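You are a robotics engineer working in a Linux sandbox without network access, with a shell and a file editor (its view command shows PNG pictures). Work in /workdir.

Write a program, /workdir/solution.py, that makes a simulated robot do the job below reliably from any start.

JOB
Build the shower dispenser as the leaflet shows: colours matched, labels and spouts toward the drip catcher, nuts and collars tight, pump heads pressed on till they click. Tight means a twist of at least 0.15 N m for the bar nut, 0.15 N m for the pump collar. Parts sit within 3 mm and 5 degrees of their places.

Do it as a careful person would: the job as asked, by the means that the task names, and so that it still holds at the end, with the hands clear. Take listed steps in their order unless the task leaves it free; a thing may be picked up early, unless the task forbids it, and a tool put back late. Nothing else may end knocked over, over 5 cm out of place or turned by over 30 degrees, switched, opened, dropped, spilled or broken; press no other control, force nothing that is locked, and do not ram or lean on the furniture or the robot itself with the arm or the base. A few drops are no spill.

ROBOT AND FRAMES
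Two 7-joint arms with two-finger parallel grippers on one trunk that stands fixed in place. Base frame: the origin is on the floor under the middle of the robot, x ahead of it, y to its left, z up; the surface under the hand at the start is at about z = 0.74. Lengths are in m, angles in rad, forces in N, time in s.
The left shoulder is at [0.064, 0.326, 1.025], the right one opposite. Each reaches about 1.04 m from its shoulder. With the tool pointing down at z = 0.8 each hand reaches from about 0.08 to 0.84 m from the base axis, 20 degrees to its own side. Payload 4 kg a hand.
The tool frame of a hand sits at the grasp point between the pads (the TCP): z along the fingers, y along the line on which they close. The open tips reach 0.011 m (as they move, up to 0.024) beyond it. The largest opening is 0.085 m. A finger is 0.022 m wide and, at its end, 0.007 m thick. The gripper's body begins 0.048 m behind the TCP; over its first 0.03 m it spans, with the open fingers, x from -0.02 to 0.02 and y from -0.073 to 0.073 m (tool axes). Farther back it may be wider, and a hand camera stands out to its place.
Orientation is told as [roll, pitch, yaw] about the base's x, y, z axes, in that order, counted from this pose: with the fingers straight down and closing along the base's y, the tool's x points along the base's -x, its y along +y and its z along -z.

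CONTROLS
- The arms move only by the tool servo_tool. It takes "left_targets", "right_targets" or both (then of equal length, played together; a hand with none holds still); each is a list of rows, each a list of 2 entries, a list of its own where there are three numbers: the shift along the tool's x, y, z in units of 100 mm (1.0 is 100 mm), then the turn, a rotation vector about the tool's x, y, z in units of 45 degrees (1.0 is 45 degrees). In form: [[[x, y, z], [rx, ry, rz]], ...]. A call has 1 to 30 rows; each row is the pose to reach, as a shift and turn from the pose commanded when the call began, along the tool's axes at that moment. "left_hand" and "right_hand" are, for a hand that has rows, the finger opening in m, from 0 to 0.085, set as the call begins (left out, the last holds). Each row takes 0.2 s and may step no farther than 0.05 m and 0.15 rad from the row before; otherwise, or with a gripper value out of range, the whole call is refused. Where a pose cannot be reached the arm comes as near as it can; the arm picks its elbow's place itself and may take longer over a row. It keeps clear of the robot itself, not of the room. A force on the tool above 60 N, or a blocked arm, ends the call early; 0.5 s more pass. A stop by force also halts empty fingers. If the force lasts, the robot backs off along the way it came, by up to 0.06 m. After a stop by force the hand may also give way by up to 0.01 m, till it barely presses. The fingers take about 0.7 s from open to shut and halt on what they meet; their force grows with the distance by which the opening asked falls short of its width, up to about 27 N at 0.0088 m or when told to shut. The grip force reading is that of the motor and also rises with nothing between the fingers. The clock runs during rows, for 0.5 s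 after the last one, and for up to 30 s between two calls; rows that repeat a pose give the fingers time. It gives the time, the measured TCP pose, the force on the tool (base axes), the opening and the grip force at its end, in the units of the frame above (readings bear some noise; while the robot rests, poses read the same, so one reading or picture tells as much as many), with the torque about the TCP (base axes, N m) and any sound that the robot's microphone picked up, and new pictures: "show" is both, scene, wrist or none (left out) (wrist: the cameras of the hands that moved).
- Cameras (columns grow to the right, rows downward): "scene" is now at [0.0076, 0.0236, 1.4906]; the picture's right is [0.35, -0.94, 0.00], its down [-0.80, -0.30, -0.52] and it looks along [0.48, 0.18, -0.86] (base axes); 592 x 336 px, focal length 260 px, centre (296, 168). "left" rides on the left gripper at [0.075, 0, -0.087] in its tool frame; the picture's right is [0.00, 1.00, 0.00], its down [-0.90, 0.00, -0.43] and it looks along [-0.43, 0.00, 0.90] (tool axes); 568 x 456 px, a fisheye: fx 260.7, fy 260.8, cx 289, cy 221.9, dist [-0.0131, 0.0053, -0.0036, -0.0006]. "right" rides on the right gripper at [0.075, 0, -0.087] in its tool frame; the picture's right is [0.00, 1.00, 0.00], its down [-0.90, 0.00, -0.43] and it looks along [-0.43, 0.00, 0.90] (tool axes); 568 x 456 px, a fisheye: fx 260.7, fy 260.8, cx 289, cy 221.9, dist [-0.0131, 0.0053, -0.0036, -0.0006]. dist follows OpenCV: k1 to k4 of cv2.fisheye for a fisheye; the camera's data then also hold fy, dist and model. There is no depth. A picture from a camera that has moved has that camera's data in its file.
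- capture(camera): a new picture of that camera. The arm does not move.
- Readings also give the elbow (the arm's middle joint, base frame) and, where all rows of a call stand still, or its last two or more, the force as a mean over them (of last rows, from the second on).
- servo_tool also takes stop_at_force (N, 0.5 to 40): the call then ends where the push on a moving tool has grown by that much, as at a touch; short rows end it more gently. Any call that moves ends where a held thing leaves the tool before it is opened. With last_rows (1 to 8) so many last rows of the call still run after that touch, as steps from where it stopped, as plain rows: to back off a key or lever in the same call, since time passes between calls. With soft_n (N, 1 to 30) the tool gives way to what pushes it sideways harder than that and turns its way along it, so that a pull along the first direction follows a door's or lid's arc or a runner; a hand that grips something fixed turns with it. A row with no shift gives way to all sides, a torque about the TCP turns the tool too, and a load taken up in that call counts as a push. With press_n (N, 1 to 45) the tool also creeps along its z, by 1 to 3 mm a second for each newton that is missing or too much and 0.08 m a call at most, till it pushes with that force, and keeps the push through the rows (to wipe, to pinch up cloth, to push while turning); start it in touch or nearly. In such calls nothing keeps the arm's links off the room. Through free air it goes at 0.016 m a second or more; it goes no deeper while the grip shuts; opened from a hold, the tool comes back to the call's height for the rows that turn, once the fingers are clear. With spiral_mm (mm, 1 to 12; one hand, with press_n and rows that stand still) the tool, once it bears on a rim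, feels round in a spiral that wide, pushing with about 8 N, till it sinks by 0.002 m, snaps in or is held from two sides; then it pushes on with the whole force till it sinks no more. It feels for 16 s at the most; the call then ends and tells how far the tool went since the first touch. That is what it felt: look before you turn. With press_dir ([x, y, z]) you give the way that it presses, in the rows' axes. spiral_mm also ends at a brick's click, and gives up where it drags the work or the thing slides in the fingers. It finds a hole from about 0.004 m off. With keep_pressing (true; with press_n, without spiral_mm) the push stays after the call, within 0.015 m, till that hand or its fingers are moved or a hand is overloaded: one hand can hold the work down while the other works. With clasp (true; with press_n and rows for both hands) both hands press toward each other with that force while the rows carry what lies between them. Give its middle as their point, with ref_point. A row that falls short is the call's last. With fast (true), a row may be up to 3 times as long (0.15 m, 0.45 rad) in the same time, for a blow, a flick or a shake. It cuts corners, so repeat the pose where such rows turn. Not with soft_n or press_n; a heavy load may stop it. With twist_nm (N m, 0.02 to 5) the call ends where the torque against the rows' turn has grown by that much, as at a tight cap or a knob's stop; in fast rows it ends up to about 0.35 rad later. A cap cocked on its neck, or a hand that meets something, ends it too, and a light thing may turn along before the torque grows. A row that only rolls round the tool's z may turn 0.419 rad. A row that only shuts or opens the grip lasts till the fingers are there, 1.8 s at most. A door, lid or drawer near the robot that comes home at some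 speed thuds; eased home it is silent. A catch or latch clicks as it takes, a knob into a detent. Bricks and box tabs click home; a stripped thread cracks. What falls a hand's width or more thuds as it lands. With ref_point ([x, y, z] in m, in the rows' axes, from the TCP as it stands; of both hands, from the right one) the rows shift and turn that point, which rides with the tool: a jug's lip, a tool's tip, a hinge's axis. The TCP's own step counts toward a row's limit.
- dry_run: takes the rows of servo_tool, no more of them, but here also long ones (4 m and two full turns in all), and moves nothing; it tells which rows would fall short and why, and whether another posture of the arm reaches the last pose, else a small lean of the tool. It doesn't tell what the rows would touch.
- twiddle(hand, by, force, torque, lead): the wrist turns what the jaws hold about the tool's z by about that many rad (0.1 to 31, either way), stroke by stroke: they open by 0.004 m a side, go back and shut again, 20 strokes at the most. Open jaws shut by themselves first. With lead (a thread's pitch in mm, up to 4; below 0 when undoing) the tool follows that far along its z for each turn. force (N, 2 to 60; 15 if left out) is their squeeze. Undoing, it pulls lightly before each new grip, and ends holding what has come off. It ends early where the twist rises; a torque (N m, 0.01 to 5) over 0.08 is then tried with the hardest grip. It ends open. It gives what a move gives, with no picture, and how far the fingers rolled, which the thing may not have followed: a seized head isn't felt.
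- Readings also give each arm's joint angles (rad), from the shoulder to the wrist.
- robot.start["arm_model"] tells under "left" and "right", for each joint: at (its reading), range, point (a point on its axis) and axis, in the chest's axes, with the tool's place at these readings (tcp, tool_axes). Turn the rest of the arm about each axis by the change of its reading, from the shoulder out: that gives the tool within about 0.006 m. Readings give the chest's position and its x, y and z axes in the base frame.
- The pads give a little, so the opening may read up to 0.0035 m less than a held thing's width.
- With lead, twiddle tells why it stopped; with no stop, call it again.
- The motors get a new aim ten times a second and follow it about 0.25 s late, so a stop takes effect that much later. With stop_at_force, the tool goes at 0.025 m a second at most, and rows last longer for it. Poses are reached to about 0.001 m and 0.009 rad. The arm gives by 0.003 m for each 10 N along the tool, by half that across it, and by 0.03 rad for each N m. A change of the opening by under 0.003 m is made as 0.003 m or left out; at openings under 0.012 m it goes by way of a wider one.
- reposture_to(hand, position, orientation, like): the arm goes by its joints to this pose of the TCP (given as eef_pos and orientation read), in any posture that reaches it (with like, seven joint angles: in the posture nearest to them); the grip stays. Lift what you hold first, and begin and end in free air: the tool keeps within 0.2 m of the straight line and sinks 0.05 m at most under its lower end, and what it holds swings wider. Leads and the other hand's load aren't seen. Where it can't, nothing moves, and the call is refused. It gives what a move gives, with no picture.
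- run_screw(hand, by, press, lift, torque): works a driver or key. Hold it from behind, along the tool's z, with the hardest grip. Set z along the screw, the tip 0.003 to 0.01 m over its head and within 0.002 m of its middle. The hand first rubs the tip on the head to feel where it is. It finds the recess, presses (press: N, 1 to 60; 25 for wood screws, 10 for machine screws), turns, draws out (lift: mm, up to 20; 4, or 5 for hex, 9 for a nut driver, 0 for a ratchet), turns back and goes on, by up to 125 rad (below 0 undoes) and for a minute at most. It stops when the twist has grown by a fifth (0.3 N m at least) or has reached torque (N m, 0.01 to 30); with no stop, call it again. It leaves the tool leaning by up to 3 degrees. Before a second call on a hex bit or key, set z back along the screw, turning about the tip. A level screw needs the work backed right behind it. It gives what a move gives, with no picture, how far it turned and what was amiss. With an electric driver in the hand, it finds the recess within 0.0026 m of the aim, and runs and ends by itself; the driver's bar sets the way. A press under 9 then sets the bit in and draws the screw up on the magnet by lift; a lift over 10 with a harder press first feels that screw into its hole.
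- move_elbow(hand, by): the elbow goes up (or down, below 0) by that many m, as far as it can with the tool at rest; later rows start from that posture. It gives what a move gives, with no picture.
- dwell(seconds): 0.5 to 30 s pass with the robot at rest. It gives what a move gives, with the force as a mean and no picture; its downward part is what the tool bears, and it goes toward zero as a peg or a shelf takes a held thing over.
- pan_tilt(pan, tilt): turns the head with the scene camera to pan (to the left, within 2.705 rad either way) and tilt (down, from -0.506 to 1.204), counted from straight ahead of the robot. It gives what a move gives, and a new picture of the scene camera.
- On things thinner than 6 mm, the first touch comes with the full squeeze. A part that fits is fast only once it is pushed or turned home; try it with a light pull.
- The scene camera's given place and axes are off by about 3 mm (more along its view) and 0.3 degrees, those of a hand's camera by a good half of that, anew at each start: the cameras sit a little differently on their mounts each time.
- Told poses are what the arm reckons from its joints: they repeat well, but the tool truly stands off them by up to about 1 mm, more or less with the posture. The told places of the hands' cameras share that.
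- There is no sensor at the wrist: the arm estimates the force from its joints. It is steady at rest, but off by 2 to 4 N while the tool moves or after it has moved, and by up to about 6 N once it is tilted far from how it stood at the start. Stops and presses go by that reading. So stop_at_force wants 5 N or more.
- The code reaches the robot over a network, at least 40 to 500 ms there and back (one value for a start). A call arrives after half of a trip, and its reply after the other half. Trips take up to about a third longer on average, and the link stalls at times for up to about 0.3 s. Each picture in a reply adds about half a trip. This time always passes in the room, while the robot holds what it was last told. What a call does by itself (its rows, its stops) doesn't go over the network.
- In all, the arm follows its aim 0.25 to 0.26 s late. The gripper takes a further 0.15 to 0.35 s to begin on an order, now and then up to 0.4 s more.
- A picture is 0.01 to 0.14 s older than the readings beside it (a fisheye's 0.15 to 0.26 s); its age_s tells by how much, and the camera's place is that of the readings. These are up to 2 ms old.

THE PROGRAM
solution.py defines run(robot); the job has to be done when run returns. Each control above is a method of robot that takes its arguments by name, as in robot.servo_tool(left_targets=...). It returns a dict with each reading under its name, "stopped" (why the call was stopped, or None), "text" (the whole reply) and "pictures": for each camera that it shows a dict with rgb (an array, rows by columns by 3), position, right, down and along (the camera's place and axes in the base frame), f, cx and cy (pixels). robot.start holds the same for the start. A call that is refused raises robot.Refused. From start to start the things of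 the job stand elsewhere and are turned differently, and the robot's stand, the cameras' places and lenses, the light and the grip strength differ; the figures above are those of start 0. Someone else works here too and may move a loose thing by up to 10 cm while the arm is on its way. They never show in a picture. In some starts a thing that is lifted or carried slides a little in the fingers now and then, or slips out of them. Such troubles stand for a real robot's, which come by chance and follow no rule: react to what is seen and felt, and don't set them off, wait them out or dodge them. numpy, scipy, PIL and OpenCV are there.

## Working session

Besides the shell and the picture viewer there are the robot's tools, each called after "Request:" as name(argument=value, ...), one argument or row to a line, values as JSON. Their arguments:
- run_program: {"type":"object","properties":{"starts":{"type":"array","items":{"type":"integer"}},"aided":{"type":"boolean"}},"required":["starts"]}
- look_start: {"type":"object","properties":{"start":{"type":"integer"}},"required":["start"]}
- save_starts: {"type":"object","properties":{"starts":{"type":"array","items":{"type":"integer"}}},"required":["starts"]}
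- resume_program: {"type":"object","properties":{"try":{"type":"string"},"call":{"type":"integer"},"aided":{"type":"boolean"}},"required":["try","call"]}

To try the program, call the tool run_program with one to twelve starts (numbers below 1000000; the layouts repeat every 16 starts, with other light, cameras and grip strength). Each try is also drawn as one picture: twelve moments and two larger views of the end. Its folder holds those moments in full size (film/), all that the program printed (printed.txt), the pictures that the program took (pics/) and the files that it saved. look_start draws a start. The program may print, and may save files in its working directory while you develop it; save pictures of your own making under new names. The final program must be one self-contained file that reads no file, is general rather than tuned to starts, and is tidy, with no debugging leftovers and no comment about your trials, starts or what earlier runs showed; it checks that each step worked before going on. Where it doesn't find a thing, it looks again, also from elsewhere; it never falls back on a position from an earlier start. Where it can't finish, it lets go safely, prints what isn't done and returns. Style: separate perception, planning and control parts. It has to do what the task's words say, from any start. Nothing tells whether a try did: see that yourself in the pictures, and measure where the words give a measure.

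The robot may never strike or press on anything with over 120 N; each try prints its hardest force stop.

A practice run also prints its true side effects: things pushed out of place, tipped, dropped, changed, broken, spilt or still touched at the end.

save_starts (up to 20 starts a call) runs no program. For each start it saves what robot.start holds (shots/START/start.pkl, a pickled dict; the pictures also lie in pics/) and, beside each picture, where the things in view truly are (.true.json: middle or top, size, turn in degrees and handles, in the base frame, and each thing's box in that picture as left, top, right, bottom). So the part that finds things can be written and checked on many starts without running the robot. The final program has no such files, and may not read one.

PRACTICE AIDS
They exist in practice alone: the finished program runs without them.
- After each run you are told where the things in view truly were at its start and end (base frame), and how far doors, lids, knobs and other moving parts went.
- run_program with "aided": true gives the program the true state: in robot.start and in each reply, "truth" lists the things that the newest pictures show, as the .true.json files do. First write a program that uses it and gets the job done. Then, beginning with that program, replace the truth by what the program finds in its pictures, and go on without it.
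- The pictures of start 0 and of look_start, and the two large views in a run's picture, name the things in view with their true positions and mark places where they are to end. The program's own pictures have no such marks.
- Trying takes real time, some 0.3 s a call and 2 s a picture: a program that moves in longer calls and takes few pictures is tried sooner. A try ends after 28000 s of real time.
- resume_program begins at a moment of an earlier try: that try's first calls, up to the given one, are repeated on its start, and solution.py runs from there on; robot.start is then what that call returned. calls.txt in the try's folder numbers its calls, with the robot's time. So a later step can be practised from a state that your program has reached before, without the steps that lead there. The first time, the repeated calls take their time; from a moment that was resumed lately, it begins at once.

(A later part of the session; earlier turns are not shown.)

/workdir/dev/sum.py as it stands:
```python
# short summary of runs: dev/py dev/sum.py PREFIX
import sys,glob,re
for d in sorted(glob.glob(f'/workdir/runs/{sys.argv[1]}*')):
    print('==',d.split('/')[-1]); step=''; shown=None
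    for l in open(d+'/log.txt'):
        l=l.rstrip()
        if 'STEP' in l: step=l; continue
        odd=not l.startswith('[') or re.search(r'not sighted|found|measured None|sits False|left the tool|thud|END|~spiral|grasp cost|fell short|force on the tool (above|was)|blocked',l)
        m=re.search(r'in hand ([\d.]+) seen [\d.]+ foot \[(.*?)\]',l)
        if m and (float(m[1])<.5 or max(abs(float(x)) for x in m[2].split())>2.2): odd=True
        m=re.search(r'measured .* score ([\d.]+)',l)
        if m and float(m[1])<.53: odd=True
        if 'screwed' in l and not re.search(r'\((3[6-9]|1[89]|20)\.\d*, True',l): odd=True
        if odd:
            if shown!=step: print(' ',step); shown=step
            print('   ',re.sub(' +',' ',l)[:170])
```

```bash
cd /workdir; dev/py dev/sum.py 024 | cut -c1-130 | grep -v "~spiral" | awk '!/STEP/{if(s)print s; s=""; print} /STEP/{s=$0}' > /tmp/s.txt; wc -l /tmp/s.txt; awk '/^==/{n=0} n++<22' /tmp/s.txt
```

```text
286 /tmp/s.txt
== 024_start52
  [141 557s] STEP nut 0.122 cpu 63
    [165 919s] screwed (52.900999999999996, True) [0.4866 0.0918 0.8864]
  [268 1164s] STEP collar -0.072 cpu 109
    [272 1183s] not sighted collar 0.09 0.90
    Trying again: the collar isn't where it was.
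  [300 1332s] STEP collar 0.0 cpu 126
    [304 1346s] not sighted collar 0.03 1.00
    [307 1352s] not sighted collar 0.09 0.85
    [307 1352s] found collar [0.3173 0.0012 0.745 ] 0 0 0.94
  [425 1760s] STEP pump head 0.072 cpu 160
    [456 1823s] END cpu 166
== 024_start53
  [63 204s] STEP green flask 0.0 cpu 50
    [76 239s] in hand 0.42 seen 0.62 foot [-0.2 -1.3 -0.5] [ 0.3 0.1 -0. ]
    Trying again: the flask doesn't go onto its seat.
  [80 259s] STEP green flask 0.0 cpu 52
    [85 271s] in hand 0.44 seen 0.63 foot [-0. -0.6 -0.3] [ 0.1 0.1 -0. ]
    Trying again: the flask doesn't go onto its seat.
  [114 353s] STEP blue flask 0.072 cpu 55
    [127 389s] in hand 0.63 seen 0.72 foot [-0.3 -0.7 7.1] [ 0. -0.2 0. ]
  [147 436s] STEP nut -0.122 cpu 63
    [155 460s] ~ servo_tool None stopped in row 4 (left hand): the held thing left the tool; the commanded pose is now the measure
    Trying again: the nut slipped out of the fingers.
  [292 1144s] STEP pump core 0.072 cpu 113
    [303 1166s] in hand 0.45 seen 0.17 foot [-0.1 -0.8 -0.2] [-0. 0. -0.]
  [427 1713s] STEP pump head 0.0 cpu 155
    [434 1732s] not sighted pump head 0.40 0.68
    Trying again: the pump head isn't where it was.
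  [434 1732s] STEP pump head 0.0 cpu 156
    [436 1736s] not sighted pump head 0.42 0.60
    [439 1742s] found pump head [ 0.5308 -0.0844 0.7451] -66 2 0.71
  [470 1805s] STEP pump head 0.072 cpu 165
    [504 1872s] END cpu 173
== 024_start54
  [386 1720s] STEP pump head 0.0 cpu 151
    [393 1740s] not sighted pump head 0.37 0.63
    Trying again: the pump head isn't where it was.
  [393 1740s] STEP pump head 0.0 cpu 152
    [407 1778s] in hand 0.66 seen 0.51 foot [ 2.6 -1.1 0.3] [ 1. 5.8 -2.4]
    [410 1784s] ~ servo_tool thud None
    [414 1793s] measured None
    [416 1799s] measured None
    [420 1810s] measured None
    Trying again: the pump head doesn't sit right.
  [420 1810s] STEP pump head 0.0 cpu 158
    [424 1820s] not sighted pump head 0.34 0.60
    [427 1827s] not sighted pump head 0.04 0.61
    [427 1827s] found pump head None
    [437 1858s] found pump head None
    [446 1902s] found pump head None
    [454 1936s] found pump head None
    Trying again: the pump head isn't to be seen.
  [454 1936s] STEP pump head 0.0 cpu 206
    [464 1970s] found pump head None
    [473 2003s] found pump head None
== 024_start55
  [216 949s] STEP pump core -0.072 cpu 83
    [224 974s] in hand 0.48 seen 0.56 foot [-0.4 1. -0.1] [-0. -0. -0.]
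  [417 1695s] STEP pump head 0.072 cpu 156
    [448 1764s] END cpu 163
== 024_start56
  [422 1679s] STEP pump head 0.072 cpu 154
    [457 1749s] END cpu 159
== 024_start57
  [65 221s] STEP green flask 0.0 cpu 49
    [78 255s] in hand 0.67 seen 0.68 foot [-0. 0.7 4. ] [-0.2 0. -0. ]
  [101 308s] STEP bar 0 cpu 53
    [111 333s] in hand 0.79 seen 0.64 foot [0.1 0.4 2.3] [ 0. -0.3 -0.1]
  [384 1570s] STEP pump head 0.0 cpu 143
    [400 1607s] in hand 0.33 seen 0.60 foot [-0.3 -0.5 -0.3] [ 0.1 0.1 -0.8]
    [407 1621s] measured None
    [411 1628s] measured None
    [415 1638s] sits False [-0.6 -1.4 7.8] [ 0. 0. -6.6]
    Trying again: the pump head doesn't sit right.
  [447 1696s] STEP pump head 0.072 cpu 159
    [481 1762s] END cpu 164
== 024_start58
  [25 90s] STEP drip catcher 0 cpu 42
    Trying again: the fingers missed the drip catcher.
  [34 143s] STEP drip catcher 0 cpu 44
    Trying again: the fingers missed the drip catcher.
  [43 167s] STEP drip catcher 0 cpu 46
    [45 172s] not sighted drip catcher 0.37 1.00
    [48 179s] not sighted drip catcher 0.14 0.75
    [48 179s] found drip catcher [0.4144 0.5202 0.7445] 90 0 0.94
    [49 182s] grasp cost 3.4 blind False slack 0.012
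  [128 391s] STEP bar 0 cpu 58
    [129 394s] not sighted bar 0.37 0.91
    [132 401s] not sighted bar 0.32 0.92
    [132 401s] found bar [0.3818 0.5197 0.7449] 90 0 0.87
    [143 431s] in hand 0.63 seen 0.54 foot [ 0.5 -1.1 -3. ] [ 0. -1.1 0.4]
  [199 902s] STEP orange ring -0.072 cpu 77
    [204 919s] not sighted ring 0.14 0.83
    Trying again: the ring isn't where it was.
  [204 919s] STEP orange ring -0.072 cpu 79
    [206 923s] not sighted ring 0.04 1.00
    [209 930s] not sighted ring 0.00 0.82
    [209 930s] found ring orange [ 0.3515 -0.0521 0.7445] 0 0 0.97
== 024_start59
  [231 984s] STEP pump core 0.0 cpu 97
    [241 1010s] in hand 0.47 seen 0.40 foot [ 0.1 -1.1 0.1] [ 0.1 -0. 0. ]
  [344 1543s] STEP pump head -0.072 cpu 135
    [357 1576s] in hand 0.80 seen 0.58 foot [ 2.9 0.1 -1.2] [-1.2 -0.5 3. ]
  [403 1674s] STEP pump head 0.072 cpu 150
    [433 1743s] END cpu 156
== 024_start60
  [64 209s] STEP green flask 0.0 cpu 48
    [74 237s] ~ servo_tool None stopped in row 22 (left hand): the held thing left the tool; the commanded pose is now the measure
    Trying again: the flask slipped out of the fingers.
  [74 237s] STEP green flask 0.0 cpu 50
    [77 242s] not sighted flask 0.17 0.89
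    [80 247s] not sighted flask 0.16 0.74
    [80 247s] found flask green None
    [90 272s] found flask green None
    [99 293s] found flask green None
    [107 313s] found flask green None
    Trying again: the flask isn't to be seen.
  [107 313s] STEP green flask 0.0 cpu 58
    [117 338s] found flask green None
    [126 360s] found flask green None
    [134 380s] found flask green None
    Trying again: the flask isn't to be seen.
  [134 380s] STEP green flask 0.0 cpu 68
    [144 405s] found flask green None
    [153 428s] found flask green None
    [161 446s] found flask green None
    Trying again: the flask isn't to be seen.
== 024_start61
  [432 1870s] STEP pump head 0.072 cpu 160
    [466 1959s] END cpu 168
== 024_start62
  [424 1651s] STEP pump head 0.072 cpu 155
    [457 1719s] END cpu 160
== 024_start66
  [43 167s] STEP orange flask -0.072 cpu 46
    [55 197s] ~ servo_tool thud stopped in row 4 (left hand): the held thing left the tool; the commanded pose is now the measured
    Trying again: the flask slipped out of the fingers.
  [55 197s] STEP orange flask -0.072 cpu 47
    [58 203s] not sighted flask 0.18 0.89
    [61 209s] not sighted flask 0.22 0.77
    [61 209s] found flask orange None
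    [71 236s] found flask orange None
    [80 259s] found flask orange None
    [88 280s] found flask orange None
    Trying again: the flask isn't to be seen.
  [88 280s] STEP orange flask -0.072 cpu 54
    [98 306s] found flask orange None
    [107 331s] found flask orange None
    [115 353s] found flask orange None
    Trying again: the flask isn't to be seen.
  [115 353s] STEP orange flask -0.072 cpu 64
    [125 380s] found flask orange None
    [134 406s] found flask orange None
    [142 427s] found flask orange None
    Trying again: the flask isn't to be seen.
```

```bash
cd /workdir && wc -l src/* && cat src/a_geometry* src/b_kit*
```

```text
  246 src/a_geometry.py
  168 src/b_kit.py
  402 src/c_perception.py
  290 src/d_planning.py
  141 src/e_control.py
  436 src/f_job.py
 1683 total
"""Builds the shower dispenser with the left arm, guided by its hand camera.

Sections: geometry, the kit, perception, planning, control, the job.
Lengths are in m, angles in rad, forces in N; poses are 4 x 4 matrices.
"""
from dataclasses import dataclass
from functools import lru_cache
from itertools import product
from typing import NamedTuple

import cv2
import numpy as np
from scipy.fft import fft2, ifft2
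from scipy.optimize import least_squares
from scipy.spatial.transform import Rotation

# =============================================================================
# Geometry
# =============================================================================

UP = np.array([0.0, 0.0, 1.0])
FINGERS_DOWN = np.diag([-1.0, 1.0, -1.0])
TURN = 2 * np.pi


def wrap(angle, period=TURN):
    return (angle + period / 2) % period - period / 2


def heading(yaw):
    return np.array([np.cos(yaw), np.sin(yaw), 0.0])


def bearing(vector):
    return np.arctan2(vector[1], vector[0])


def turned(rotation_vector):
    return Rotation.from_rotvec(rotation_vector).as_matrix()


def turn_of(matrix):
    return Rotation.from_matrix(matrix).as_rotvec()


def frame(position=(0, 0, 0), axes=np.eye(3)):
    pose = np.eye(4)
    pose[:3, :3], pose[:3, 3] = axes, position
    return pose


def upright(position, yaw=0.0):
    return frame(position, turned(UP * yaw))


def inverse(pose):
    return np.linalg.inv(pose)


def carry(pose, points):
    """Points given in a frame, expressed in the frame's parent."""
    return np.asarray(points) @ pose[:3, :3].T + pose[:3, 3]


def nudged(pose, twist):
    """The pose shifted by twist[:3] and turned about its origin by twist[3:]."""
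    return frame(pose[:3, 3] + twist[:3], turned(twist[3:]) @ pose[:3, :3])


def yaw_of(pose):
    return bearing(pose[:3, 0])


def tilt_of(pose):
    return np.arccos(np.clip(pose[2, 2], -1, 1))


def at_height(point, z):
    return np.array([point[0], point[1], z])


def spacing(a, b):
    """Horizontal distance between two points."""
    return np.hypot(a[0] - b[0], a[1] - b[1])


class Hand(NamedTuple):
    """A pose of the tool. Yaw is counted on through whole turns; a positive
    pitch leans the wrist away from the camera's side, about the closing axis."""
    position: np.ndarray
    yaw: float
    pitch: float = 0.0
    roll: float = 0.0

    @property
    def pose(self):
        axes = Rotation.from_euler("xyz", [self.roll, self.pitch, self.yaw]).as_matrix()
        return frame(self.position, axes @ FINGERS_DOWN)

    def at(self, position):
        return self._replace(position=np.asarray(position, float))

    def raised(self, by):
        return self.at(self.position + UP * by)

    def at_height(self, z):
        return self.at(at_height(self.position, z))


def hand_of(pose, yaw_near):
    roll, pitch, yaw = Rotation.from_matrix(pose[:3, :3] @ FINGERS_DOWN).as_euler("xyz")
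    return Hand(pose[:3, 3], yaw_near + wrap(yaw - yaw_near), pitch, roll)


class Block(NamedTuple):
    """An upright prism with a rounded rectangle for its outline."""
    length: float
    width: float
    bottom: float
    top: float
    corner: float = 0.0
    x: float = 0.0
    y: float = 0.0
    holes: tuple = ()       # (offset along x, radius) of round holes through it
    sharp: bool = True      # whether its edges show well in a picture

    def shifted(self, by):
        return self._replace(x=self.x + by[0], y=self.y + by[1],
                             bottom=self.bottom + by[2], top=self.top + by[2])

    def margin(self, points):
        """How far outside the outline the points lie, seen from above."""
        x, y = points[..., 0] - self.x, points[..., 1] - self.y
        a = np.abs(x) - self.length / 2 + self.corner
        b = np.abs(y) - self.width / 2 + self.corner
        side = (np.hypot(np.maximum(a, 0), np.maximum(b, 0))
                + np.minimum(np.maximum(a, b), 0) - self.corner)
        for offset, radius in self.holes:
            side = np.maximum(side, radius - np.hypot(x - offset, y))
        return side

    def skin(self, pitch=0.006):
        """Points spread over the block's surface."""
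        sizes = np.array([self.length, self.width, self.top - self.bottom])
        axes = [np.linspace(-size / 2, size / 2, 2 + int(size / pitch)) for size in sizes]
        grid = np.stack(np.meshgrid(*axes), -1).reshape(-1, 3)
        points = grid + (self.x, self.y, (self.bottom + self.top) / 2)
        margin = self.margin(points)
        outer = (margin > -pitch) | np.isclose(np.abs(grid[:, 2]), sizes[2] / 2)
        return np.vstack([points[outer & (margin < 0.001)], self.corners()])

    def corners(self):
        """Points whose hull is the block, with round corners as polygons."""
        angles = (np.arange(16) + 0.5) * TURN / 16
        c, s = np.cos(angles), np.sin(angles)
        x = self.x + np.sign(c) * (self.length / 2 - self.corner) + c * self.corner
        y = self.y + np.sign(s) * (self.width / 2 - self.corner) + s * self.corner
        return np.unique([(a, b, z) for a, b in zip(x, y) for z in (self.bottom, self.top)], axis=0)

    def rim(self):
        """Edge samples round the top face and its holes."""
        a, b = self.length / 2 - self.corner, self.width / 2 - self.corner
        wall, pieces = self.top - self.bottom, []
        for k, (sx, sy) in enumerate(((1, 1), (-1, 1), (-1, -1), (1, -1))):
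            centre = np.array([self.x + sx * a, self.y + sy * b, self.top])
            start = centre + self.corner * heading((k + 1) * TURN / 4)
            side = 2 * (b if k % 2 else a) * heading((k + 2) * TURN / 4)
            pieces += [arc(centre, self.corner, wall, k * TURN / 4, TURN / 4),
                       segment(start, start + side, wall)]
        for offset, radius in self.holes:
            hole = arc([self.x + offset, self.y, self.top], radius, wall)
            hole[:, OUTWARD] *= -1
            pieces.append(hole)
        return np.vstack(pieces)


def disc(radius, bottom, top, bore=0.0, **more):
    return Block(2 * radius, 2 * radius, bottom, top, radius,
                 holes=((0.0, bore),) if bore else (), **more)


# An edge sample is a row: its point, the edge's direction, the direction away
# from the material, the height of the wall under it, the length it stands for.
POINT, ALONG, OUTWARD, WALL, SHARE = slice(0, 3), slice(3, 6), slice(6, 9), 9, 10


def arc(centre, radius, wall, start=0.0, sweep=TURN):
    count = int(np.ceil(radius * sweep / 0.0015))
    angles = start + (np.arange(count) + 0.5) * sweep / max(count, 1)
    rows = [[*(centre + radius * heading(a)), *heading(a + TURN / 4), *heading(a),
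             wall, radius * sweep / count] for a in angles]
    return np.reshape(rows, (-1, 11))


def segment(start, end, wall):
    """A straight edge with the material on its left."""
    run = np.subtract(end, start)
    length = np.linalg.norm(run)
    count = int(np.ceil(length / (0.002 if length < 0.06 else 0.004) - 1e-6))
    rows = [[*(start + run * (k + 0.5) / count), *run / length,
             *heading(bearing(run) - TURN / 4), wall, length / count] for k in range(count)]
    return np.reshape(rows, (-1, 11))


def flanks(x, y, bottom, top):
    """The two upright edges of an outline seen from the side of +x."""
    return np.vstack([segment([x, side * y, bottom], [x, side * y, top], 0) for side in (-1, 1)])


class Shape:
    """A rigid body: blocks for its bulk, edge samples for its look."""

    def __init__(self, blocks, edges=(), period=TURN):
        self.blocks = list(blocks)
        self.period = period    # the turn after which it looks the same; 0 if round
        self.top = max(block.top for block in self.blocks)
        self.hull = np.vstack([block.corners() for block in self.blocks])
        self.radius = np.hypot(*self.hull[:, :2].T).max()
        self.drawn = list(edges)
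        self.edges = np.vstack([np.zeros((0, 11)), *self.drawn,
                                *(block.rim() for block in self.blocks if block.sharp)])

    def with_parts(self, parts):
        """This shape together with others, given as (shape, offset)."""
        blocks, edges = list(self.blocks), list(self.drawn)
        for shape, offset in parts:
            blocks += [block.shifted(offset) for block in shape.blocks]
            edges += [rows + np.r_[offset, np.zeros(8)] for rows in shape.drawn]
        return Shape(blocks, edges, self.period)

    def showing(self, *edges):
        """The same bulk with other edge samples."""
        return Shape([block._replace(sharp=False) for block in self.blocks], edges, self.period)

    def shows(self, points, eye):
        """Which points of its surface the shape leaves in sight of an eye above."""
        rays = (eye - points) / np.maximum(eye[2] - points[:, 2:], 0.001)
        shown = np.ones(len(points), bool)
        for block in self.blocks:
            low = np.maximum(block.bottom - points[:, 2], 0.0005)
            high = block.top - points[:, 2]
            under = np.flatnonzero(shown & (high > low))
            rises = np.linspace(low[under], high[under], 2 + int((block.top - block.bottom) / 0.008))
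            on_the_way = points[under] + rises[..., None] * rays[under]
            shown[under] = block.margin(on_the_way).min(axis=0) > -0.0002
        return shown


# =============================================================================
# The kit. Each shape has its origin at the middle of its foot, its length
# along x and its front (label, spout, the stand's catcher side) toward -y.
# =============================================================================

TABLE = 0.740
TRAY = TABLE + 0.004
POCKETS = (-0.072, 0.0, 0.072)
POSTS = (-0.122, 0.122)
RACK_HOLES = tuple((x, 0, 0.004) for x in (-0.070, 0.0, 0.070))

STAND = Shape([Block(0.2735, 0.1255, 0, 0.0105, 0.004, y=-0.027),
               Block(0.204, 0.060, 0.012, 0.025, sharp=False,
                     holes=tuple((x, 0.026) for x in POCKETS)),
               *(disc(0.006, 0.012, 0.109, x=x, sharp=False) for x in POSTS),
               *(disc(0.003, 0.109, 0.129, x=x) for x in POSTS)],
              [arc([x, 0, 0.0123], 0.016, 0) for x in POCKETS])
DOTS = STAND.showing(*STAND.drawn)
RACK = Shape([Block(0.210, 0.032, 0.099, 0.103),
              *(Block(0.006, 0.032, 0, 0.099, x=x, sharp=False) for x in (-0.102, 0.102))],
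             period=np.pi)
CATCHER = Shape([Block(0.200, 0.034, 0, 0.018, 0.005)], period=np.pi)
FLASK = Shape([Block(0.050, 0.050, 0, 0.089, 0.008),
               Block(0.040, 0.040, 0.089, 0.096, 0.008, sharp=False),
               disc(0.012, 0.096, 0.128, 0.0094)], period=TURN / 4)
BAR = Shape([Block(0.2675, 0.044, 0, 0.008, 0.001,
                   holes=(*((x, 0.0142) for x in POCKETS), *((x, 0.0037) for x in POSTS)))],
            period=np.pi)
NUT = Shape([disc(0.007, 0, 0.003, sharp=False), disc(0.0121, 0.003, 0.013, 0.0035)], period=0)
RING = Shape([disc(0.0185, 0, 0.008, 0.0135)], period=0)
CORE = Shape([disc(0.0027, 0, 0.077, sharp=False), disc(0.008, 0.077, 0.100, sharp=False),
              disc(0.0125, 0.100, 0.1018), disc(0.0063, 0.1018, 0.1168),
              disc(0.003, 0.1168, 0.129)], period=0)
COLLAR = Shape([disc(0.0166, 0, 0.018, 0.0074, sharp=False)],
               [arc([0, 0, 0.018], 0.0166, 0.018), arc([0, 0, 0.018], 0.0074, 0)], period=0)
HEAD = Shape([disc(0.006, 0, 0.0125, sharp=False), disc(0.0114, 0.0125, 0.021, sharp=False),
              disc(0.0121, 0.021, 0.023), Block(0.008, 0.042, 0.014, 0.0195, y=-0.031, sharp=False)],
             [arc([0, 0, 0], 0.006, 0), arc([0, 0, 0.0125], 0.0114, 0),
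              segment([-0.0058, -0.0125, 0.0205], [-0.0039, -0.0520, 0.0200], 0.006),
              segment([-0.0039, -0.0520, 0.0200], [0.0039, -0.0520, 0.0200], 0.006),
              segment([0.0039, -0.0520, 0.0200], [0.0058, -0.0125, 0.0205], 0.006)])

# How parts look to the camera of the hand that holds them, from the side of +x.
HELD_FLASK = FLASK.showing(Block(0.050, 0.050, 0, 0, 0.008).rim(), flanks(0.0203, 0.0243, 0.006, 0.08),
                           disc(0.012, 0.128, 0.128, 0.0094).rim(), flanks(0.002, 0.012, 0.108, 0.126),
                           *(arc([-0.017, y, 0.090], 0.008, 0, start, TURN / 4)
                             for y, start in ((0.017, TURN / 4), (-0.017, TURN / 2))))
HELD_CORE = CORE.showing(CORE.edges, flanks(0, 0.0027, 0, 0.077), arc([0, 0, 0], 0.0027, 0),
                         flanks(0.001, 0.008, 0.079, 0.100), arc([0, 0, 0.077], 0.008, 0))

FULL_RACK = RACK.with_parts([(CORE, hole) for hole in RACK_HOLES])
COLOURS = ("orange", "green", "blue")       # in the order of their strongest channel


class Kind(NamedTuple):
    """How parts of one kind are found, held and fitted."""
    name: str
    shape: Shape
    rests: tuple            # the poses in which it may lie, but for its place and yaw
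    span: float             # its width between the pads
    tips: float             # the height over its foot down to which the fingers go
    grips: tuple            # the yaws of the hand, relative to it, that suit it
    seatings: int           # how many ways round it fits its seat
    entry: float            # the height over its seat at which it may first touch
    caught: float           # from this height over its seat, it drops in by itself
    guide: float = None     # over this height, the stand's edges at the seat guide it
    drive: float = 0.0      # the last stretch, by which it is screwed or pressed on
    lead: float = 0.0       # its thread's pitch
    paint: tuple = None     # the radius and height at which its colour shows
    stations: tuple = (0,)  # where along its length it may be held
    dip: float = 0.0        # how much lower than its tip a leaning finger's corner may go
    held: Shape = None      # its look in the hand, where that differs
    play: float = 0.003     # how far it may turn as the pads close on it

    @property
    def long(self):
        return self.shape.period == np.pi


def resting(*heights, tilt=0.0):
    return tuple(frame((0, 0, z), turned([tilt, 0, 0])) for z in heights)


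ACROSS, ANY_YAW = (0, np.pi), tuple(np.arange(24) * TURN / 24)
BESIDE_SPOUT = tuple(side * TURN / 4 + skew for side in (1, -1) for skew in (0, 0.6, -0.6))
CATCHERS = Kind("drip catcher", CATCHER, resting(TRAY), 0.034, 0.009, ACROSS, 2, 0.008, 0.0025,
                stations=(0, -0.021, 0.021, -0.042, 0.042))
FLASKS = Kind("flask", FLASK, resting(TRAY), 0.050, 0.071, ANY_YAW[::6], 1, 0.013, 0.008, guide=0.0,
              paint=(0.019, 0.092), held=HELD_FLASK)
BARS = Kind("bar", BAR, resting(TRAY + 0.012, TRAY), 0.044, 0.0007, ACROSS, 2, 0.031, 0.012,
            stations=(0, -0.036, 0.036))
NUTS = Kind("nut", NUT, resting(TRAY), 0.024, 0.0015, ANY_YAW, 24, 0.012, 0.003, guide=0.11,
            drive=0.006, lead=0.001)
RINGS = Kind("ring", RING, resting(TRAY), 0.037, 0.0012, ANY_YAW, 24, 0.023, 0.012, guide=0.13,
             paint=(0.016, 0.008))
CORES = Kind("pump core", CORE, resting(TRAY + 0.004), 0.013, 0.104, ANY_YAW, 24, 0.100, 0.015, guide=0.13,
             held=HELD_CORE)
COLLARS = Kind("collar", COLLAR, resting(TRAY), 0.033, 0.0035, ANY_YAW, 24, 0.042, 0.005, guide=0.13,
               drive=0.006, lead=0.002)
HEADS = Kind("pump head", HEAD, resting(TRAY, tilt=0.05) + resting(TRAY + 0.002, tilt=0.3),
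             0.0246, 0.0105, BESIDE_SPOUT, 1, 0.012, 0.003, guide=0.15, drive=0.006, dip=0.0075, play=0.04)
STANDS = Kind("stand", STAND, resting(TABLE), 0.0, 0.0, (), 0, 0.0, 0.0)
RACKS = Kind("rack of pump cores", FULL_RACK, resting(TRAY), 0.0, 0.0, (), 0, 0.0, 0.0)


@dataclass(eq=False)
class Thing:
    """One thing on the table, and where it was last seen."""
    kind: Kind
    colour: str = None
    pose: np.ndarray = None
    shape: Shape = None

    def __post_init__(self):
        self.shape = self.shape or self.kind.shape

    @property
    def position(self):
        return self.pose[:3, 3]


class Step(NamedTuple):
    kind: Kind
    seat: tuple             # where its foot ends, in the stand's frame
    colour: str = None

    def __str__(self):
        return f"{self.colour or ''} {self.kind.name}".strip()


def leaflet(dot_colours):
    """The leaflet's steps in their order, given the colours of the stand's dots."""
    columns = list(zip(POCKETS, dot_colours))
    return [Step(CATCHERS, (0, -0.0633, 0.012)),
            *(Step(FLASKS, (x, 0, 0.012), colour) for x, colour in columns),
            Step(BARS, (0, 0, 0.109)),
            *(Step(NUTS, (x, 0, 0.117)) for x in POSTS),
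            *(Step(RINGS, (x, 0, 0.117), colour) for x, colour in columns),
            *(Step(CORES, (x, 0, 0.040)) for x in POCKETS),
            *(Step(COLLARS, (x, 0, 0.127)) for x in POCKETS),
            *(Step(HEADS, (x, 0, 0.157)) for x in POCKETS)]


CAMERA = np.array([0.075, 0.0, -0.087])     # in the tool frame


def tip_reach(opening):
    """How far the fingertips stand beyond the TCP; the fingers swing on links."""
    link = 0.05715
    return 0.011 + np.sqrt(link ** 2 - (opening / 2 - 0.0056) ** 2) - 0.766 * link


def hand_blocks(opening):
    """The gripper and its camera, in the tool frame."""
    tip, half, knuckle = tip_reach(opening), opening / 2, 0.069 - (0.085 - opening) ** 2
    blocks = [Block(0.016, 0.070, -0.055, -0.048), Block(0.040, 0.070, -0.100, -0.055),
              disc(0.040, -0.300, -0.098),
              Block(0.022, 0.040, -0.120, -0.080, x=-0.048),
              Block(0.060, 0.028, -0.125, -0.080, x=0.068),
              Block(0.050, 0.094, -0.170, -0.130, x=0.055)]
    for side in (-1, 1):
        blocks += [Block(0.022, 0.008, tip - 0.038, tip, y=side * (half + 0.004)),
                   Block(0.039, 0.031, tip - 0.062, tip - 0.038, y=side * (half + 0.0155))]
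        for outer, back in zip(np.linspace(half + 0.031, knuckle, 4)[1:], (0.053, 0.067, 0.082)):
            blocks.append(Block(0.027, 0.030, -0.092, tip - back, y=side * (outer - 0.015)))
    return blocks
```

```bash
cd /workdir && cat src/c_perception*
```

```text
# =============================================================================
# Perception: shapes are found by matching their edges in hand camera pictures
# =============================================================================

SEEN, FOUND = 0.45, 0.55    # least scores: where a thing is expected, and elsewhere


def edge_field(image, valid):
    """Per pixel: the edge's doubled direction as a vector that is about 1 long
    on the ridge of any clear edge, and the edge's plain strength."""
    smooth = cv2.GaussianBlur(image, (0, 0), 0.7)
    gx, gy = cv2.Sobel(smooth, -1, 1, 0) / 8, cv2.Sobel(smooth, -1, 0, 1) / 8
    xx, yy, xy = (gx * gx).sum(2), (gy * gy).sum(2), (gx * gy).sum(2)
    grain = np.percentile((xx + yy)[valid], 30) if valid.any() else 1.0
    scale = valid / (cv2.dilate(xx + yy, np.ones((3, 3))) + 5 * grain + 1)
    return np.dstack([(xx - yy) * scale, 2 * xy * scale, np.sqrt(xx + yy)]).astype(np.float32)


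def lookup(image, pixels, interpolation=cv2.INTER_LINEAR):
    pixels = np.atleast_3d(pixels).astype(np.float32)
    return cv2.remap(image, pixels[..., 0], pixels[..., 1], interpolation)


class View:
    """One fisheye picture, with the hand and what it holds masked out."""

    def __init__(self, picture, mount, hand_pose, opening, held=None):
        self.picture, self.hand_pose = picture, hand_pose
        self.rgb = picture["rgb"].astype(np.float32)
        self.remount(mount)
        rows, columns = np.indices(self.rgb.shape[:2])
        lens = np.hypot(columns - picture["cx"], rows - picture["cy"]) < 1.03 * picture["f"]
        lens[:3], lens[-3:], lens[:, :3], lens[:, -3:] = False, False, False, False
        gripper = [b for b in hand_blocks(opening) if b.x == 0 and b.top > -0.09]
        self.beside_hand = self.without(lens, gripper, hand_pose)
        self.beside_load = (self.without(self.beside_hand, held[0].blocks, held[1])
                            if held else self.beside_hand)
        self.edges = edge_field(self.rgb, lens)

    def remount(self, mount):
        """Corrects the told camera pose by a shift and a turn in its own frame."""
        told = np.column_stack([self.picture[key] for key in ("right", "down", "along")])
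        self.eye = self.picture["position"] + told @ mount[:3]
        self.axes = told @ turned(mount[3:])

    def project(self, points):
        picture = self.picture
        x, y, z = np.moveaxis((points - self.eye) @ self.axes, -1, 0)
        radius = np.hypot(x, y) + 1e-12
        angle = np.arctan2(radius, z)
        gain = angle * np.polyval([*picture["dist"][::-1], 1], angle ** 2) / radius
        return np.stack([picture["cx"] + picture["f"] * gain * x,
                         picture["cy"] + picture["fy"] * gain * y], -1)

    def without(self, mask, blocks, pose):
        hidden = np.zeros(mask.shape, np.uint8)
        for block in blocks:
            outline = cv2.convexHull(self.project(carry(pose, block.corners())).astype(np.int32))
            cv2.fillConvexPoly(hidden, outline, 1)
        return mask & (cv2.dilate(hidden, np.ones((5, 5))) == 0)

    def sees(self, points, in_hand=False):
        mask = self.beside_hand if in_hand else self.beside_load
        pixels = self.project(points).reshape(-1, points.shape[-2], 2)
        return lookup(mask.astype(np.uint8), pixels, cv2.INTER_NEAREST).reshape(points.shape[:-1]) > 0

    def colours(self, points):
        """The colours of those of the points that are in sight."""
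        return lookup(self.rgb, self.project(points)[None])[0][self.sees(points)]


class Fit(NamedTuple):
    pose: np.ndarray
    score: float    # about 1 where all edges in sight match, about 0 by chance
    seen: float     # the length of edge in sight, as a share of all in one view


class Trace:
    """The edges of a posed shape that one view should show, and how they move
    in the picture, across themselves, when the shape is nudged."""

    def __init__(self, view, shape, pose, in_hand=False):
        self.view = view
        eye, edges = carry(inverse(pose), view.eye), shape.edges
        feet = edges - np.outer(edges[:, WALL], np.r_[UP, np.zeros(8)])
        walled = np.sum((eye - edges[:, POINT]) * edges[:, OUTWARD], axis=1) > 0
        walled &= edges[:, WALL] > 0
        self.locate(edges, pose)
        depth = np.abs(np.sum((view.project(carry(pose, feet[:, POINT])) - self.pixels)
                              * self.across, axis=1))
        weights = np.r_[np.where(walled & (depth > 0.6), 0.4, 1.0),
                        walled * (depth > 3) * (1.0 if in_hand else 0.3 * (edges[:, WALL] < 0.02))]
        edges = np.vstack([edges, feet])
        shown = (weights > 0) & view.sees(carry(pose, edges[:, POINT]), in_hand)
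        shown[shown] = shape.shows(edges[shown, POINT], eye)
        self.edges, self.weights = edges[shown], (weights * edges[:, SHARE] / 0.002)[shown]
        self.seen = self.weights.sum() * 0.002 / shape.edges[:, SHARE].sum()
        self.locate(self.edges, pose)

    def locate(self, edges, pose):
        self.points = carry(pose, edges[:, POINT])
        self.pixels = self.view.project(self.points)
        along = self.view.project(self.points + 1e-4 * edges[:, ALONG] @ pose[:3, :3].T) - self.pixels
        self.across = along[:, ::-1] * (1, -1) / np.linalg.norm(along, axis=1, keepdims=True)
        self.lever = self.points - pose[:3, 3]

    def rates(self):
        """Pixels across each edge per unit of twist."""
        moved = self.view.project(self.points + 1e-4 * np.eye(3)[:, None]) - self.pixels
        shift = np.sum(moved * self.across, axis=2).T / 1e-4
        return np.hstack([shift, np.cross(self.lever, shift)])

    def profiles(self, offsets):
        """The evidence of a parallel edge, and its strength, at offsets across."""
        pixels = self.pixels[:, None] + offsets[:, None] * self.across[:, None]
        found = lookup(self.view.edges, pixels, cv2.INTER_CUBIC)
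        x, y = self.across[:, :1], self.across[:, 1:]
        return found[..., 0] * (x * x - y * y) + found[..., 1] * 2 * x * y, found[..., 2]

    def nearest_edges(self, span):
        """The offset of the picture's edge from each sample, and the trust in it."""
        offsets = np.arange(-span - 1, span + 1.01, 0.5)
        evidence, strength = self.profiles(offsets)
        left, middle, right = strength[:, :-2], strength[:, 1:-1], strength[:, 2:]
        merit = (middle >= left) * (middle > right) * np.maximum(evidence[:, 1:-1], 0)
        best = np.argmax(merit * np.sqrt(np.abs(middle)) * np.exp(-(offsets[1:-1] / span) ** 2), axis=1)
        left, middle, right, merit = (a[np.arange(len(best)), best] for a in (left, middle, right, merit))
        between = np.clip((left - right) / (2 * (left - 2 * middle + right) - 1e-6), -1, 1)
        return offsets[1:-1][best] + 0.5 * between, merit


def traces_of(views, shape, pose, in_hand=False):
    traces = [Trace(view, shape, pose, in_hand) for view in views]
    return [trace for trace in traces if len(trace.edges) >= 6]


def fit(views, shape, pose, leeway, in_hand=False):
    """Refines a pose. The rows of leeway are the twists by which it may be off."""
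    leeway, amounts = np.asarray(leeway), np.zeros(len(leeway))
    for stage, span in enumerate((None, 2.0, 1.5, 1.5)):
        now = nudged(pose, amounts @ leeway)
        if stage < 2:
            traces = traces_of(views, shape, now, in_hand)
        if not traces:
            return Fit(pose, 0.0, 0.0)
        for trace in traces:
            trace.locate(trace.edges, now)
        rates = np.vstack([trace.rates() for trace in traces]) @ leeway.T
        weights = np.concatenate([trace.weights for trace in traces])
        if span is None:
            amounts = best_guess(traces, rates, weights)
            continue
        offsets, trust = np.hstack([trace.nearest_edges(span) for trace in traces])
        change = np.zeros_like(amounts)
        for scale in (1.0, 0.6, 0.4, 0.3, 0.3):
            pull = weights * trust / (1 + ((offsets - rates @ change) / scale) ** 2) / 0.5 ** 2
            change = np.linalg.solve(rates.T * pull @ rates + np.eye(len(change)),
                                     rates.T * pull @ offsets - amounts)
        amounts = amounts + change
    evidence = np.concatenate([trace.profiles(np.array([-0.5, 0, 0.5]))[0].max(axis=1)
                               for trace in traces])
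    return Fit(nudged(pose, amounts @ leeway), np.average(evidence, weights=weights),
               max(trace.seen for trace in traces))


def best_guess(traces, rates, weights):
    """Tries poses all over the leeway and returns the one with most evidence."""
    span = int(min(np.abs(rates).sum(axis=1).max() + 1, 24))
    evidence = np.vstack([trace.profiles(np.arange(-span, span + 0.1, 0.5))[0] for trace in traces])
    evidence = cv2.GaussianBlur(evidence, (7, 1), 1.2)
    some = slice(None, None, 1 + len(weights) // 400)
    rates, weights, evidence = rates[some], weights[some], evidence[some]
    best, random = np.zeros(rates.shape[1]), np.random.default_rng(0)
    for spread in (1.0, 0.3, 0.1):
        guesses = best + spread * random.uniform(-1, 1, (1000, len(best)))
        guesses[0] = best
        index = np.clip(np.rint(2 * (guesses @ rates.T + span)), 0, 4 * span).astype(int)
        support = evidence[np.arange(len(weights)), index] @ weights / weights.sum()
        best = guesses[np.argmax(support - 0.01 * (guesses ** 2).sum(axis=1))]
    return best


def sliding(shape, reach, turn=None):
    """The leeway of a thing that lies on a level surface."""
    leeway = np.diag([reach, reach, 0, 0, 0, reach / shape.radius if turn is None else turn])
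    return leeway[[0, 1, 5] if shape.period else [0, 1]]


def lying(thing, pose, reach, rise=0.003):
    """The leeway of a thing whose height is in doubt too; a head may also rock."""
    rocking = [np.r_[0, 0, 0, 0.08 * pose[:3, 0]]] if thing.kind is HEADS else []
    return np.vstack([sliding(thing.shape, reach), [0, 0, rise, 0, 0, 0], *rocking])


def gripped(pose, hand_pose, slide, tilt, play):
    """The leeway of a part between the pads: it may slide and turn on them."""
    x, y, z = hand_pose[:3, :3].T
    pads = carry(hand_pose, (0, 0, 0.015))
    shifts = [np.r_[shift, 0, 0, 0] for shift in (slide * x, 0.0005 * y, slide * z)]
    turns = [np.r_[np.cross(turn, pose[:3, 3] - pads), turn] for turn in (tilt * y, play * x, play * z)]
    return np.array(shifts + turns)


def grip_seen(view, kind, pose):
    """The pose of a held part that was at this pose unless it has slid."""
    shape, hand = kind.held or kind.shape, view.hand_pose
    toward = bearing(carry(inverse(pose), view.eye))
    facing = upright((0, 0, 0), toward - wrap(toward, shape.period) if shape.period else toward)
    pose = pose @ facing
    firm = fit([view], shape, pose, gripped(pose, hand, 0.0005, kind.play, kind.play), in_hand=True)
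    steps = gripped(pose, hand, 0.006, 0.09, 0)[[0, 2, 3]]
    slid = []
    for counts in product((-1, 0, 1), repeat=3):
        start = nudged(pose, counts @ steps)
        found = fit([view], shape, start, gripped(start, hand, 0.0035, 0.05, kind.play), in_hand=True)
        moved = carry(inverse(pose) @ found.pose, [(0, 0, 0), (0, 0, shape.top)]) - [(0, 0, 0), (0, 0, shape.top)]
        slid.append((found.score * min(found.seen / max(firm.seen, 0.01) + 0.2, 1) - 5 * np.abs(moved).max(), found))
    merit, found = max(slid, key=lambda option: option[0])
    best = found if merit > firm.score + 0.06 else firm
    return best._replace(pose=best.pose @ inverse(facing))


def calibrate(views, pose):
    """The camera's true mount and the stand's pose, from views all round its dots."""
    marks = []
    for view in views:
        own = fit([view], DOTS, pose, np.diag([0.008, 0.008, 0.007, 0, 0, 0.03])[[0, 1, 2, 5]])
        if own.score < 0.6:
            return None
        trace = Trace(view, DOTS, own.pose)
        offsets, trust = trace.nearest_edges(2.0)
        marks.append((trace, trace.pixels + offsets[:, None] * trace.across,
                      np.sqrt(trace.weights * trust)))

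    def stand_pose(x):
        return nudged(pose, np.array([x[6], x[7], 0, 0, 0, x[8]]))

    def misfit(x):
        errors = [x[:6] / 0.003]
        for trace, pixels, trust in marks:
            trace.view.remount(x[:6])
            rims = trace.edges[:, POINT] + x[9] * trace.edges[:, OUTWARD]
            model = trace.view.project(carry(stand_pose(x), rims))
            errors.append(trust * np.sum((model - pixels) * trace.across, axis=1) / 0.3)
        return np.concatenate(errors)

    found = least_squares(misfit, np.zeros(10), loss="soft_l1", x_scale=0.001)
    return (found.x[:6], stand_pose(found.x)) if np.median(np.abs(found.fun)) < 1.0 else None


class Plan:
    """Views laid onto level planes over a stretch of the table, for wide searches."""

    def __init__(self, views, low, high, cell=0.0015):
        self.views, self.low, self.cell = views, np.array(low[:2]), cell
        self.fields, self.searches = {}, {}
        self.xs, self.ys = (np.arange(low[k], high[k], cell) for k in (0, 1))

    def field(self, z):
        """The mean edge field at a height, and where any view sees it."""
        key = round(z / 0.002)
        if key not in self.fields:
            total = np.zeros((len(self.ys), len(self.xs), 3), np.float32)
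            for view in self.views:
                height = view.eye[2] - z
                near = [np.flatnonzero(np.abs(axis - view.eye[k]) < height)
                        for k, axis in enumerate((self.xs, self.ys))]
                if min(map(len, near)) < 8:
                    continue
                x, y = np.meshgrid(self.xs[near[0]], self.ys[near[1]])
                points = np.dstack([x, y, np.full_like(x, z)])
                slant = np.hypot(x - view.eye[0], y - view.eye[1]) / height
                valid = view.sees(points) & (slant < 1)
                weight = valid * np.exp(-4 * slant ** 2)
                found = edge_field(lookup(view.rgb, view.project(points), cv2.INTER_CUBIC), valid)
                found[..., 2] = 1
                total[np.ix_(near[1], near[0])] += found * weight[..., None]
            self.fields[key] = total[..., :2] / (total[..., 2:] + 0.01)
        return self.fields[key]

    def guesses(self, shape, rest):
        key = shape, rest.tobytes()
        if key not in self.searches:
            self.searches[key] = self.search(shape, rest, 8)
        return self.searches[key]

    def search(self, shape, rest, count):
        """The likeliest poses of a shape that rests as in the pose rest, slid and
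        turned anywhere on the plan."""
        edges = shape.edges[shape.shows(shape.edges[:, POINT], carry(inverse(rest), UP * 10))]
        yaws = np.arange(0, shape.period or 1e-9, 3 * self.cell / shape.radius)
        heights = carry(rest, edges[:, POINT])[:, 2]
        levels = np.round(heights / 0.008)
        size = cv2.getOptimalDFTSize(len(self.ys)), cv2.getOptimalDFTSize(len(self.xs))
        layers = [(levels == level, spectrum(self.field(heights[levels == level].mean()), size))
                  for level in np.unique(levels)]
        best, best_yaw = np.full(size, -1.0), np.zeros(size)
        for yaw in yaws:
            pose = upright((0, 0, 0), yaw) @ rest
            cells = np.rint(carry(pose, edges[:, POINT]) / self.cell).astype(int)
            along = edges[:, ALONG] @ pose[:3, :3].T
            votes = -np.exp(2j * np.arctan2(along[:, 1], along[:, 0])) * edges[:, SHARE]
            product = 0
            for chosen, transform in layers:
                stamp = np.zeros(size, np.complex64)
                np.add.at(stamp, (cells[chosen, 1] % size[0], cells[chosen, 0] % size[1]), votes[chosen])
                product = product + transform * np.conj(fft2(stamp))
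            score = ifft2(product).real / edges[:, SHARE].sum()
            best_yaw[score > best] = yaw
            best = np.maximum(best, score)
        poses = []
        for _ in range(count):
            row, column = np.unravel_index(np.argmax(best), size)
            place = (*(self.low + self.cell * np.array([column, row])), 0)
            poses.append(upright(place, best_yaw[row, column]) @ rest)
            cv2.circle(best, (int(column), int(row)), int(0.01 / self.cell), -1.0, -1)
        return poses


def spectrum(edges, size):
    smooth = cv2.GaussianBlur(edges, (0, 0), 0.7)
    return fft2(smooth[..., 0] + 1j * smooth[..., 1], size)


def closest_views(views, shape, pose, count=2):
    top = carry(pose, [(0, 0, shape.top)])
    return sorted((view for view in views if view.sees(top)[0]),
                  key=lambda view: spacing(view.eye, top[0]))[:count]


def colour_at(views, pose, radius, height):
    """The name of the colour on a level circle, or None if it is grey."""
    circle = carry(pose, arc([0, 0, height], radius, 0)[:, POINT])
    colours = np.vstack([view.colours(circle) for view in views] + [np.zeros((1, 3))])
    chroma = (colours - colours.min(axis=1, keepdims=True)) / (colours.max(axis=1, keepdims=True) + 20)
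    vivid = np.median(chroma[chroma.max(axis=1) >= np.median(chroma.max(axis=1))], axis=0)
    return COLOURS[np.argmax(vivid)] if vivid.max() > 0.15 else None


def has_label(view, pose):
    """Whether the front of the flask is paler than its shoulder, as the label is."""
    def saturation(points):
        colours = view.colours(carry(pose, points))
        return np.median(np.ptp(colours, axis=1) / (colours.max(axis=1) + 5)) if len(colours) else np.nan

    patch = [(x, -0.025, z) for x in np.linspace(-0.014, 0.014, 8) for z in np.linspace(0.03, 0.06, 8)]
    above_patch = [(x, -0.025, 0.082) for x in np.linspace(-0.014, 0.014, 8)]
    return saturation(patch) < 0.6 * saturation(above_patch)


def sighted(views, thing, pose, reach):
    """The thing's fit near a pose, if it is there and of the right colour."""
    views = closest_views(views, thing.shape, pose)
    found = fit(views, thing.shape, pose, lying(thing, pose, reach))
    if found.score < SEEN or found.seen < 0.2:
        return None
    if thing.colour and colour_at(views, found.pose, *thing.kind.paint) != thing.colour:
        return None
    return found


def settled(views, thing, pose):
    """The fit at the height at which the thing is laid out, or at which it would
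    rest on the bare table, if the pose is about that high."""
    if thing.kind is STANDS:
        return upright(at_height(pose[:3, 3], TABLE), yaw_of(pose))
    rest = min(thing.kind.rests,
               key=lambda rest: abs(rest[2, 3] - pose[2, 3]) + 0.02 * abs(tilt_of(rest) - tilt_of(pose)))
    for level in (rest[2, 3], max(rest[2, 3] + TABLE - TRAY, TABLE)):
        if -0.0028 < pose[2, 3] - level < 0.004:
            pose = frame(at_height(pose[:3, 3], level), pose[:3, :3])
            views = closest_views(views, thing.shape, pose)
            return fit(views, thing.shape, pose, lying(thing, pose, 0.001, rise=0)).pose
    return pose


def seated(views, kind, pose):
    """The fit of a part that was set down at this pose and may have been held up."""
    tilts = [np.r_[0, 0, 0, 0.1 * pose[:3, 0]], np.r_[0, 0, 0, 0.02 * pose[:3, 1]]] if kind.long else []
    fits = [fit(views, kind.shape, nudged(pose, np.r_[UP * rise, 0, 0, 0]),
                np.vstack([sliding(kind.shape, 0.003), [0, 0, 0.004, 0, 0, 0], *tilts]))
            for rise in (0.0, 0.006, 0.012)]
    best = max(fits, key=lambda found: found.score - 5 * abs(found.pose[2, 3] - pose[2, 3]))
    return best if best.score > SEEN and best.seen > 0.15 else None


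def overlap(shape, pose, other):
    """Whether the middle of a posed shape falls on another thing."""
    middle = carry(inverse(other.pose) @ pose, (0, 0, shape.top / 2))
    return any(block.margin(middle) < 0.008 or block._replace(holes=()).margin(middle) < 0
               for block in other.shape.blocks)


def discover(plan, thing, others):
    """The best fit of a thing anywhere on the plan where no other thing is."""
    guesses = [pose for rest in thing.kind.rests for pose in plan.guesses(thing.shape, rest)
               if not any(overlap(thing.shape, pose, other) for other in others)]
    fits = [sighted(plan.views, thing, pose, 0.003) for pose in guesses]
    return max((found for found in fits if found and found.score > FOUND),
               key=lambda found: found.score, default=None)
```

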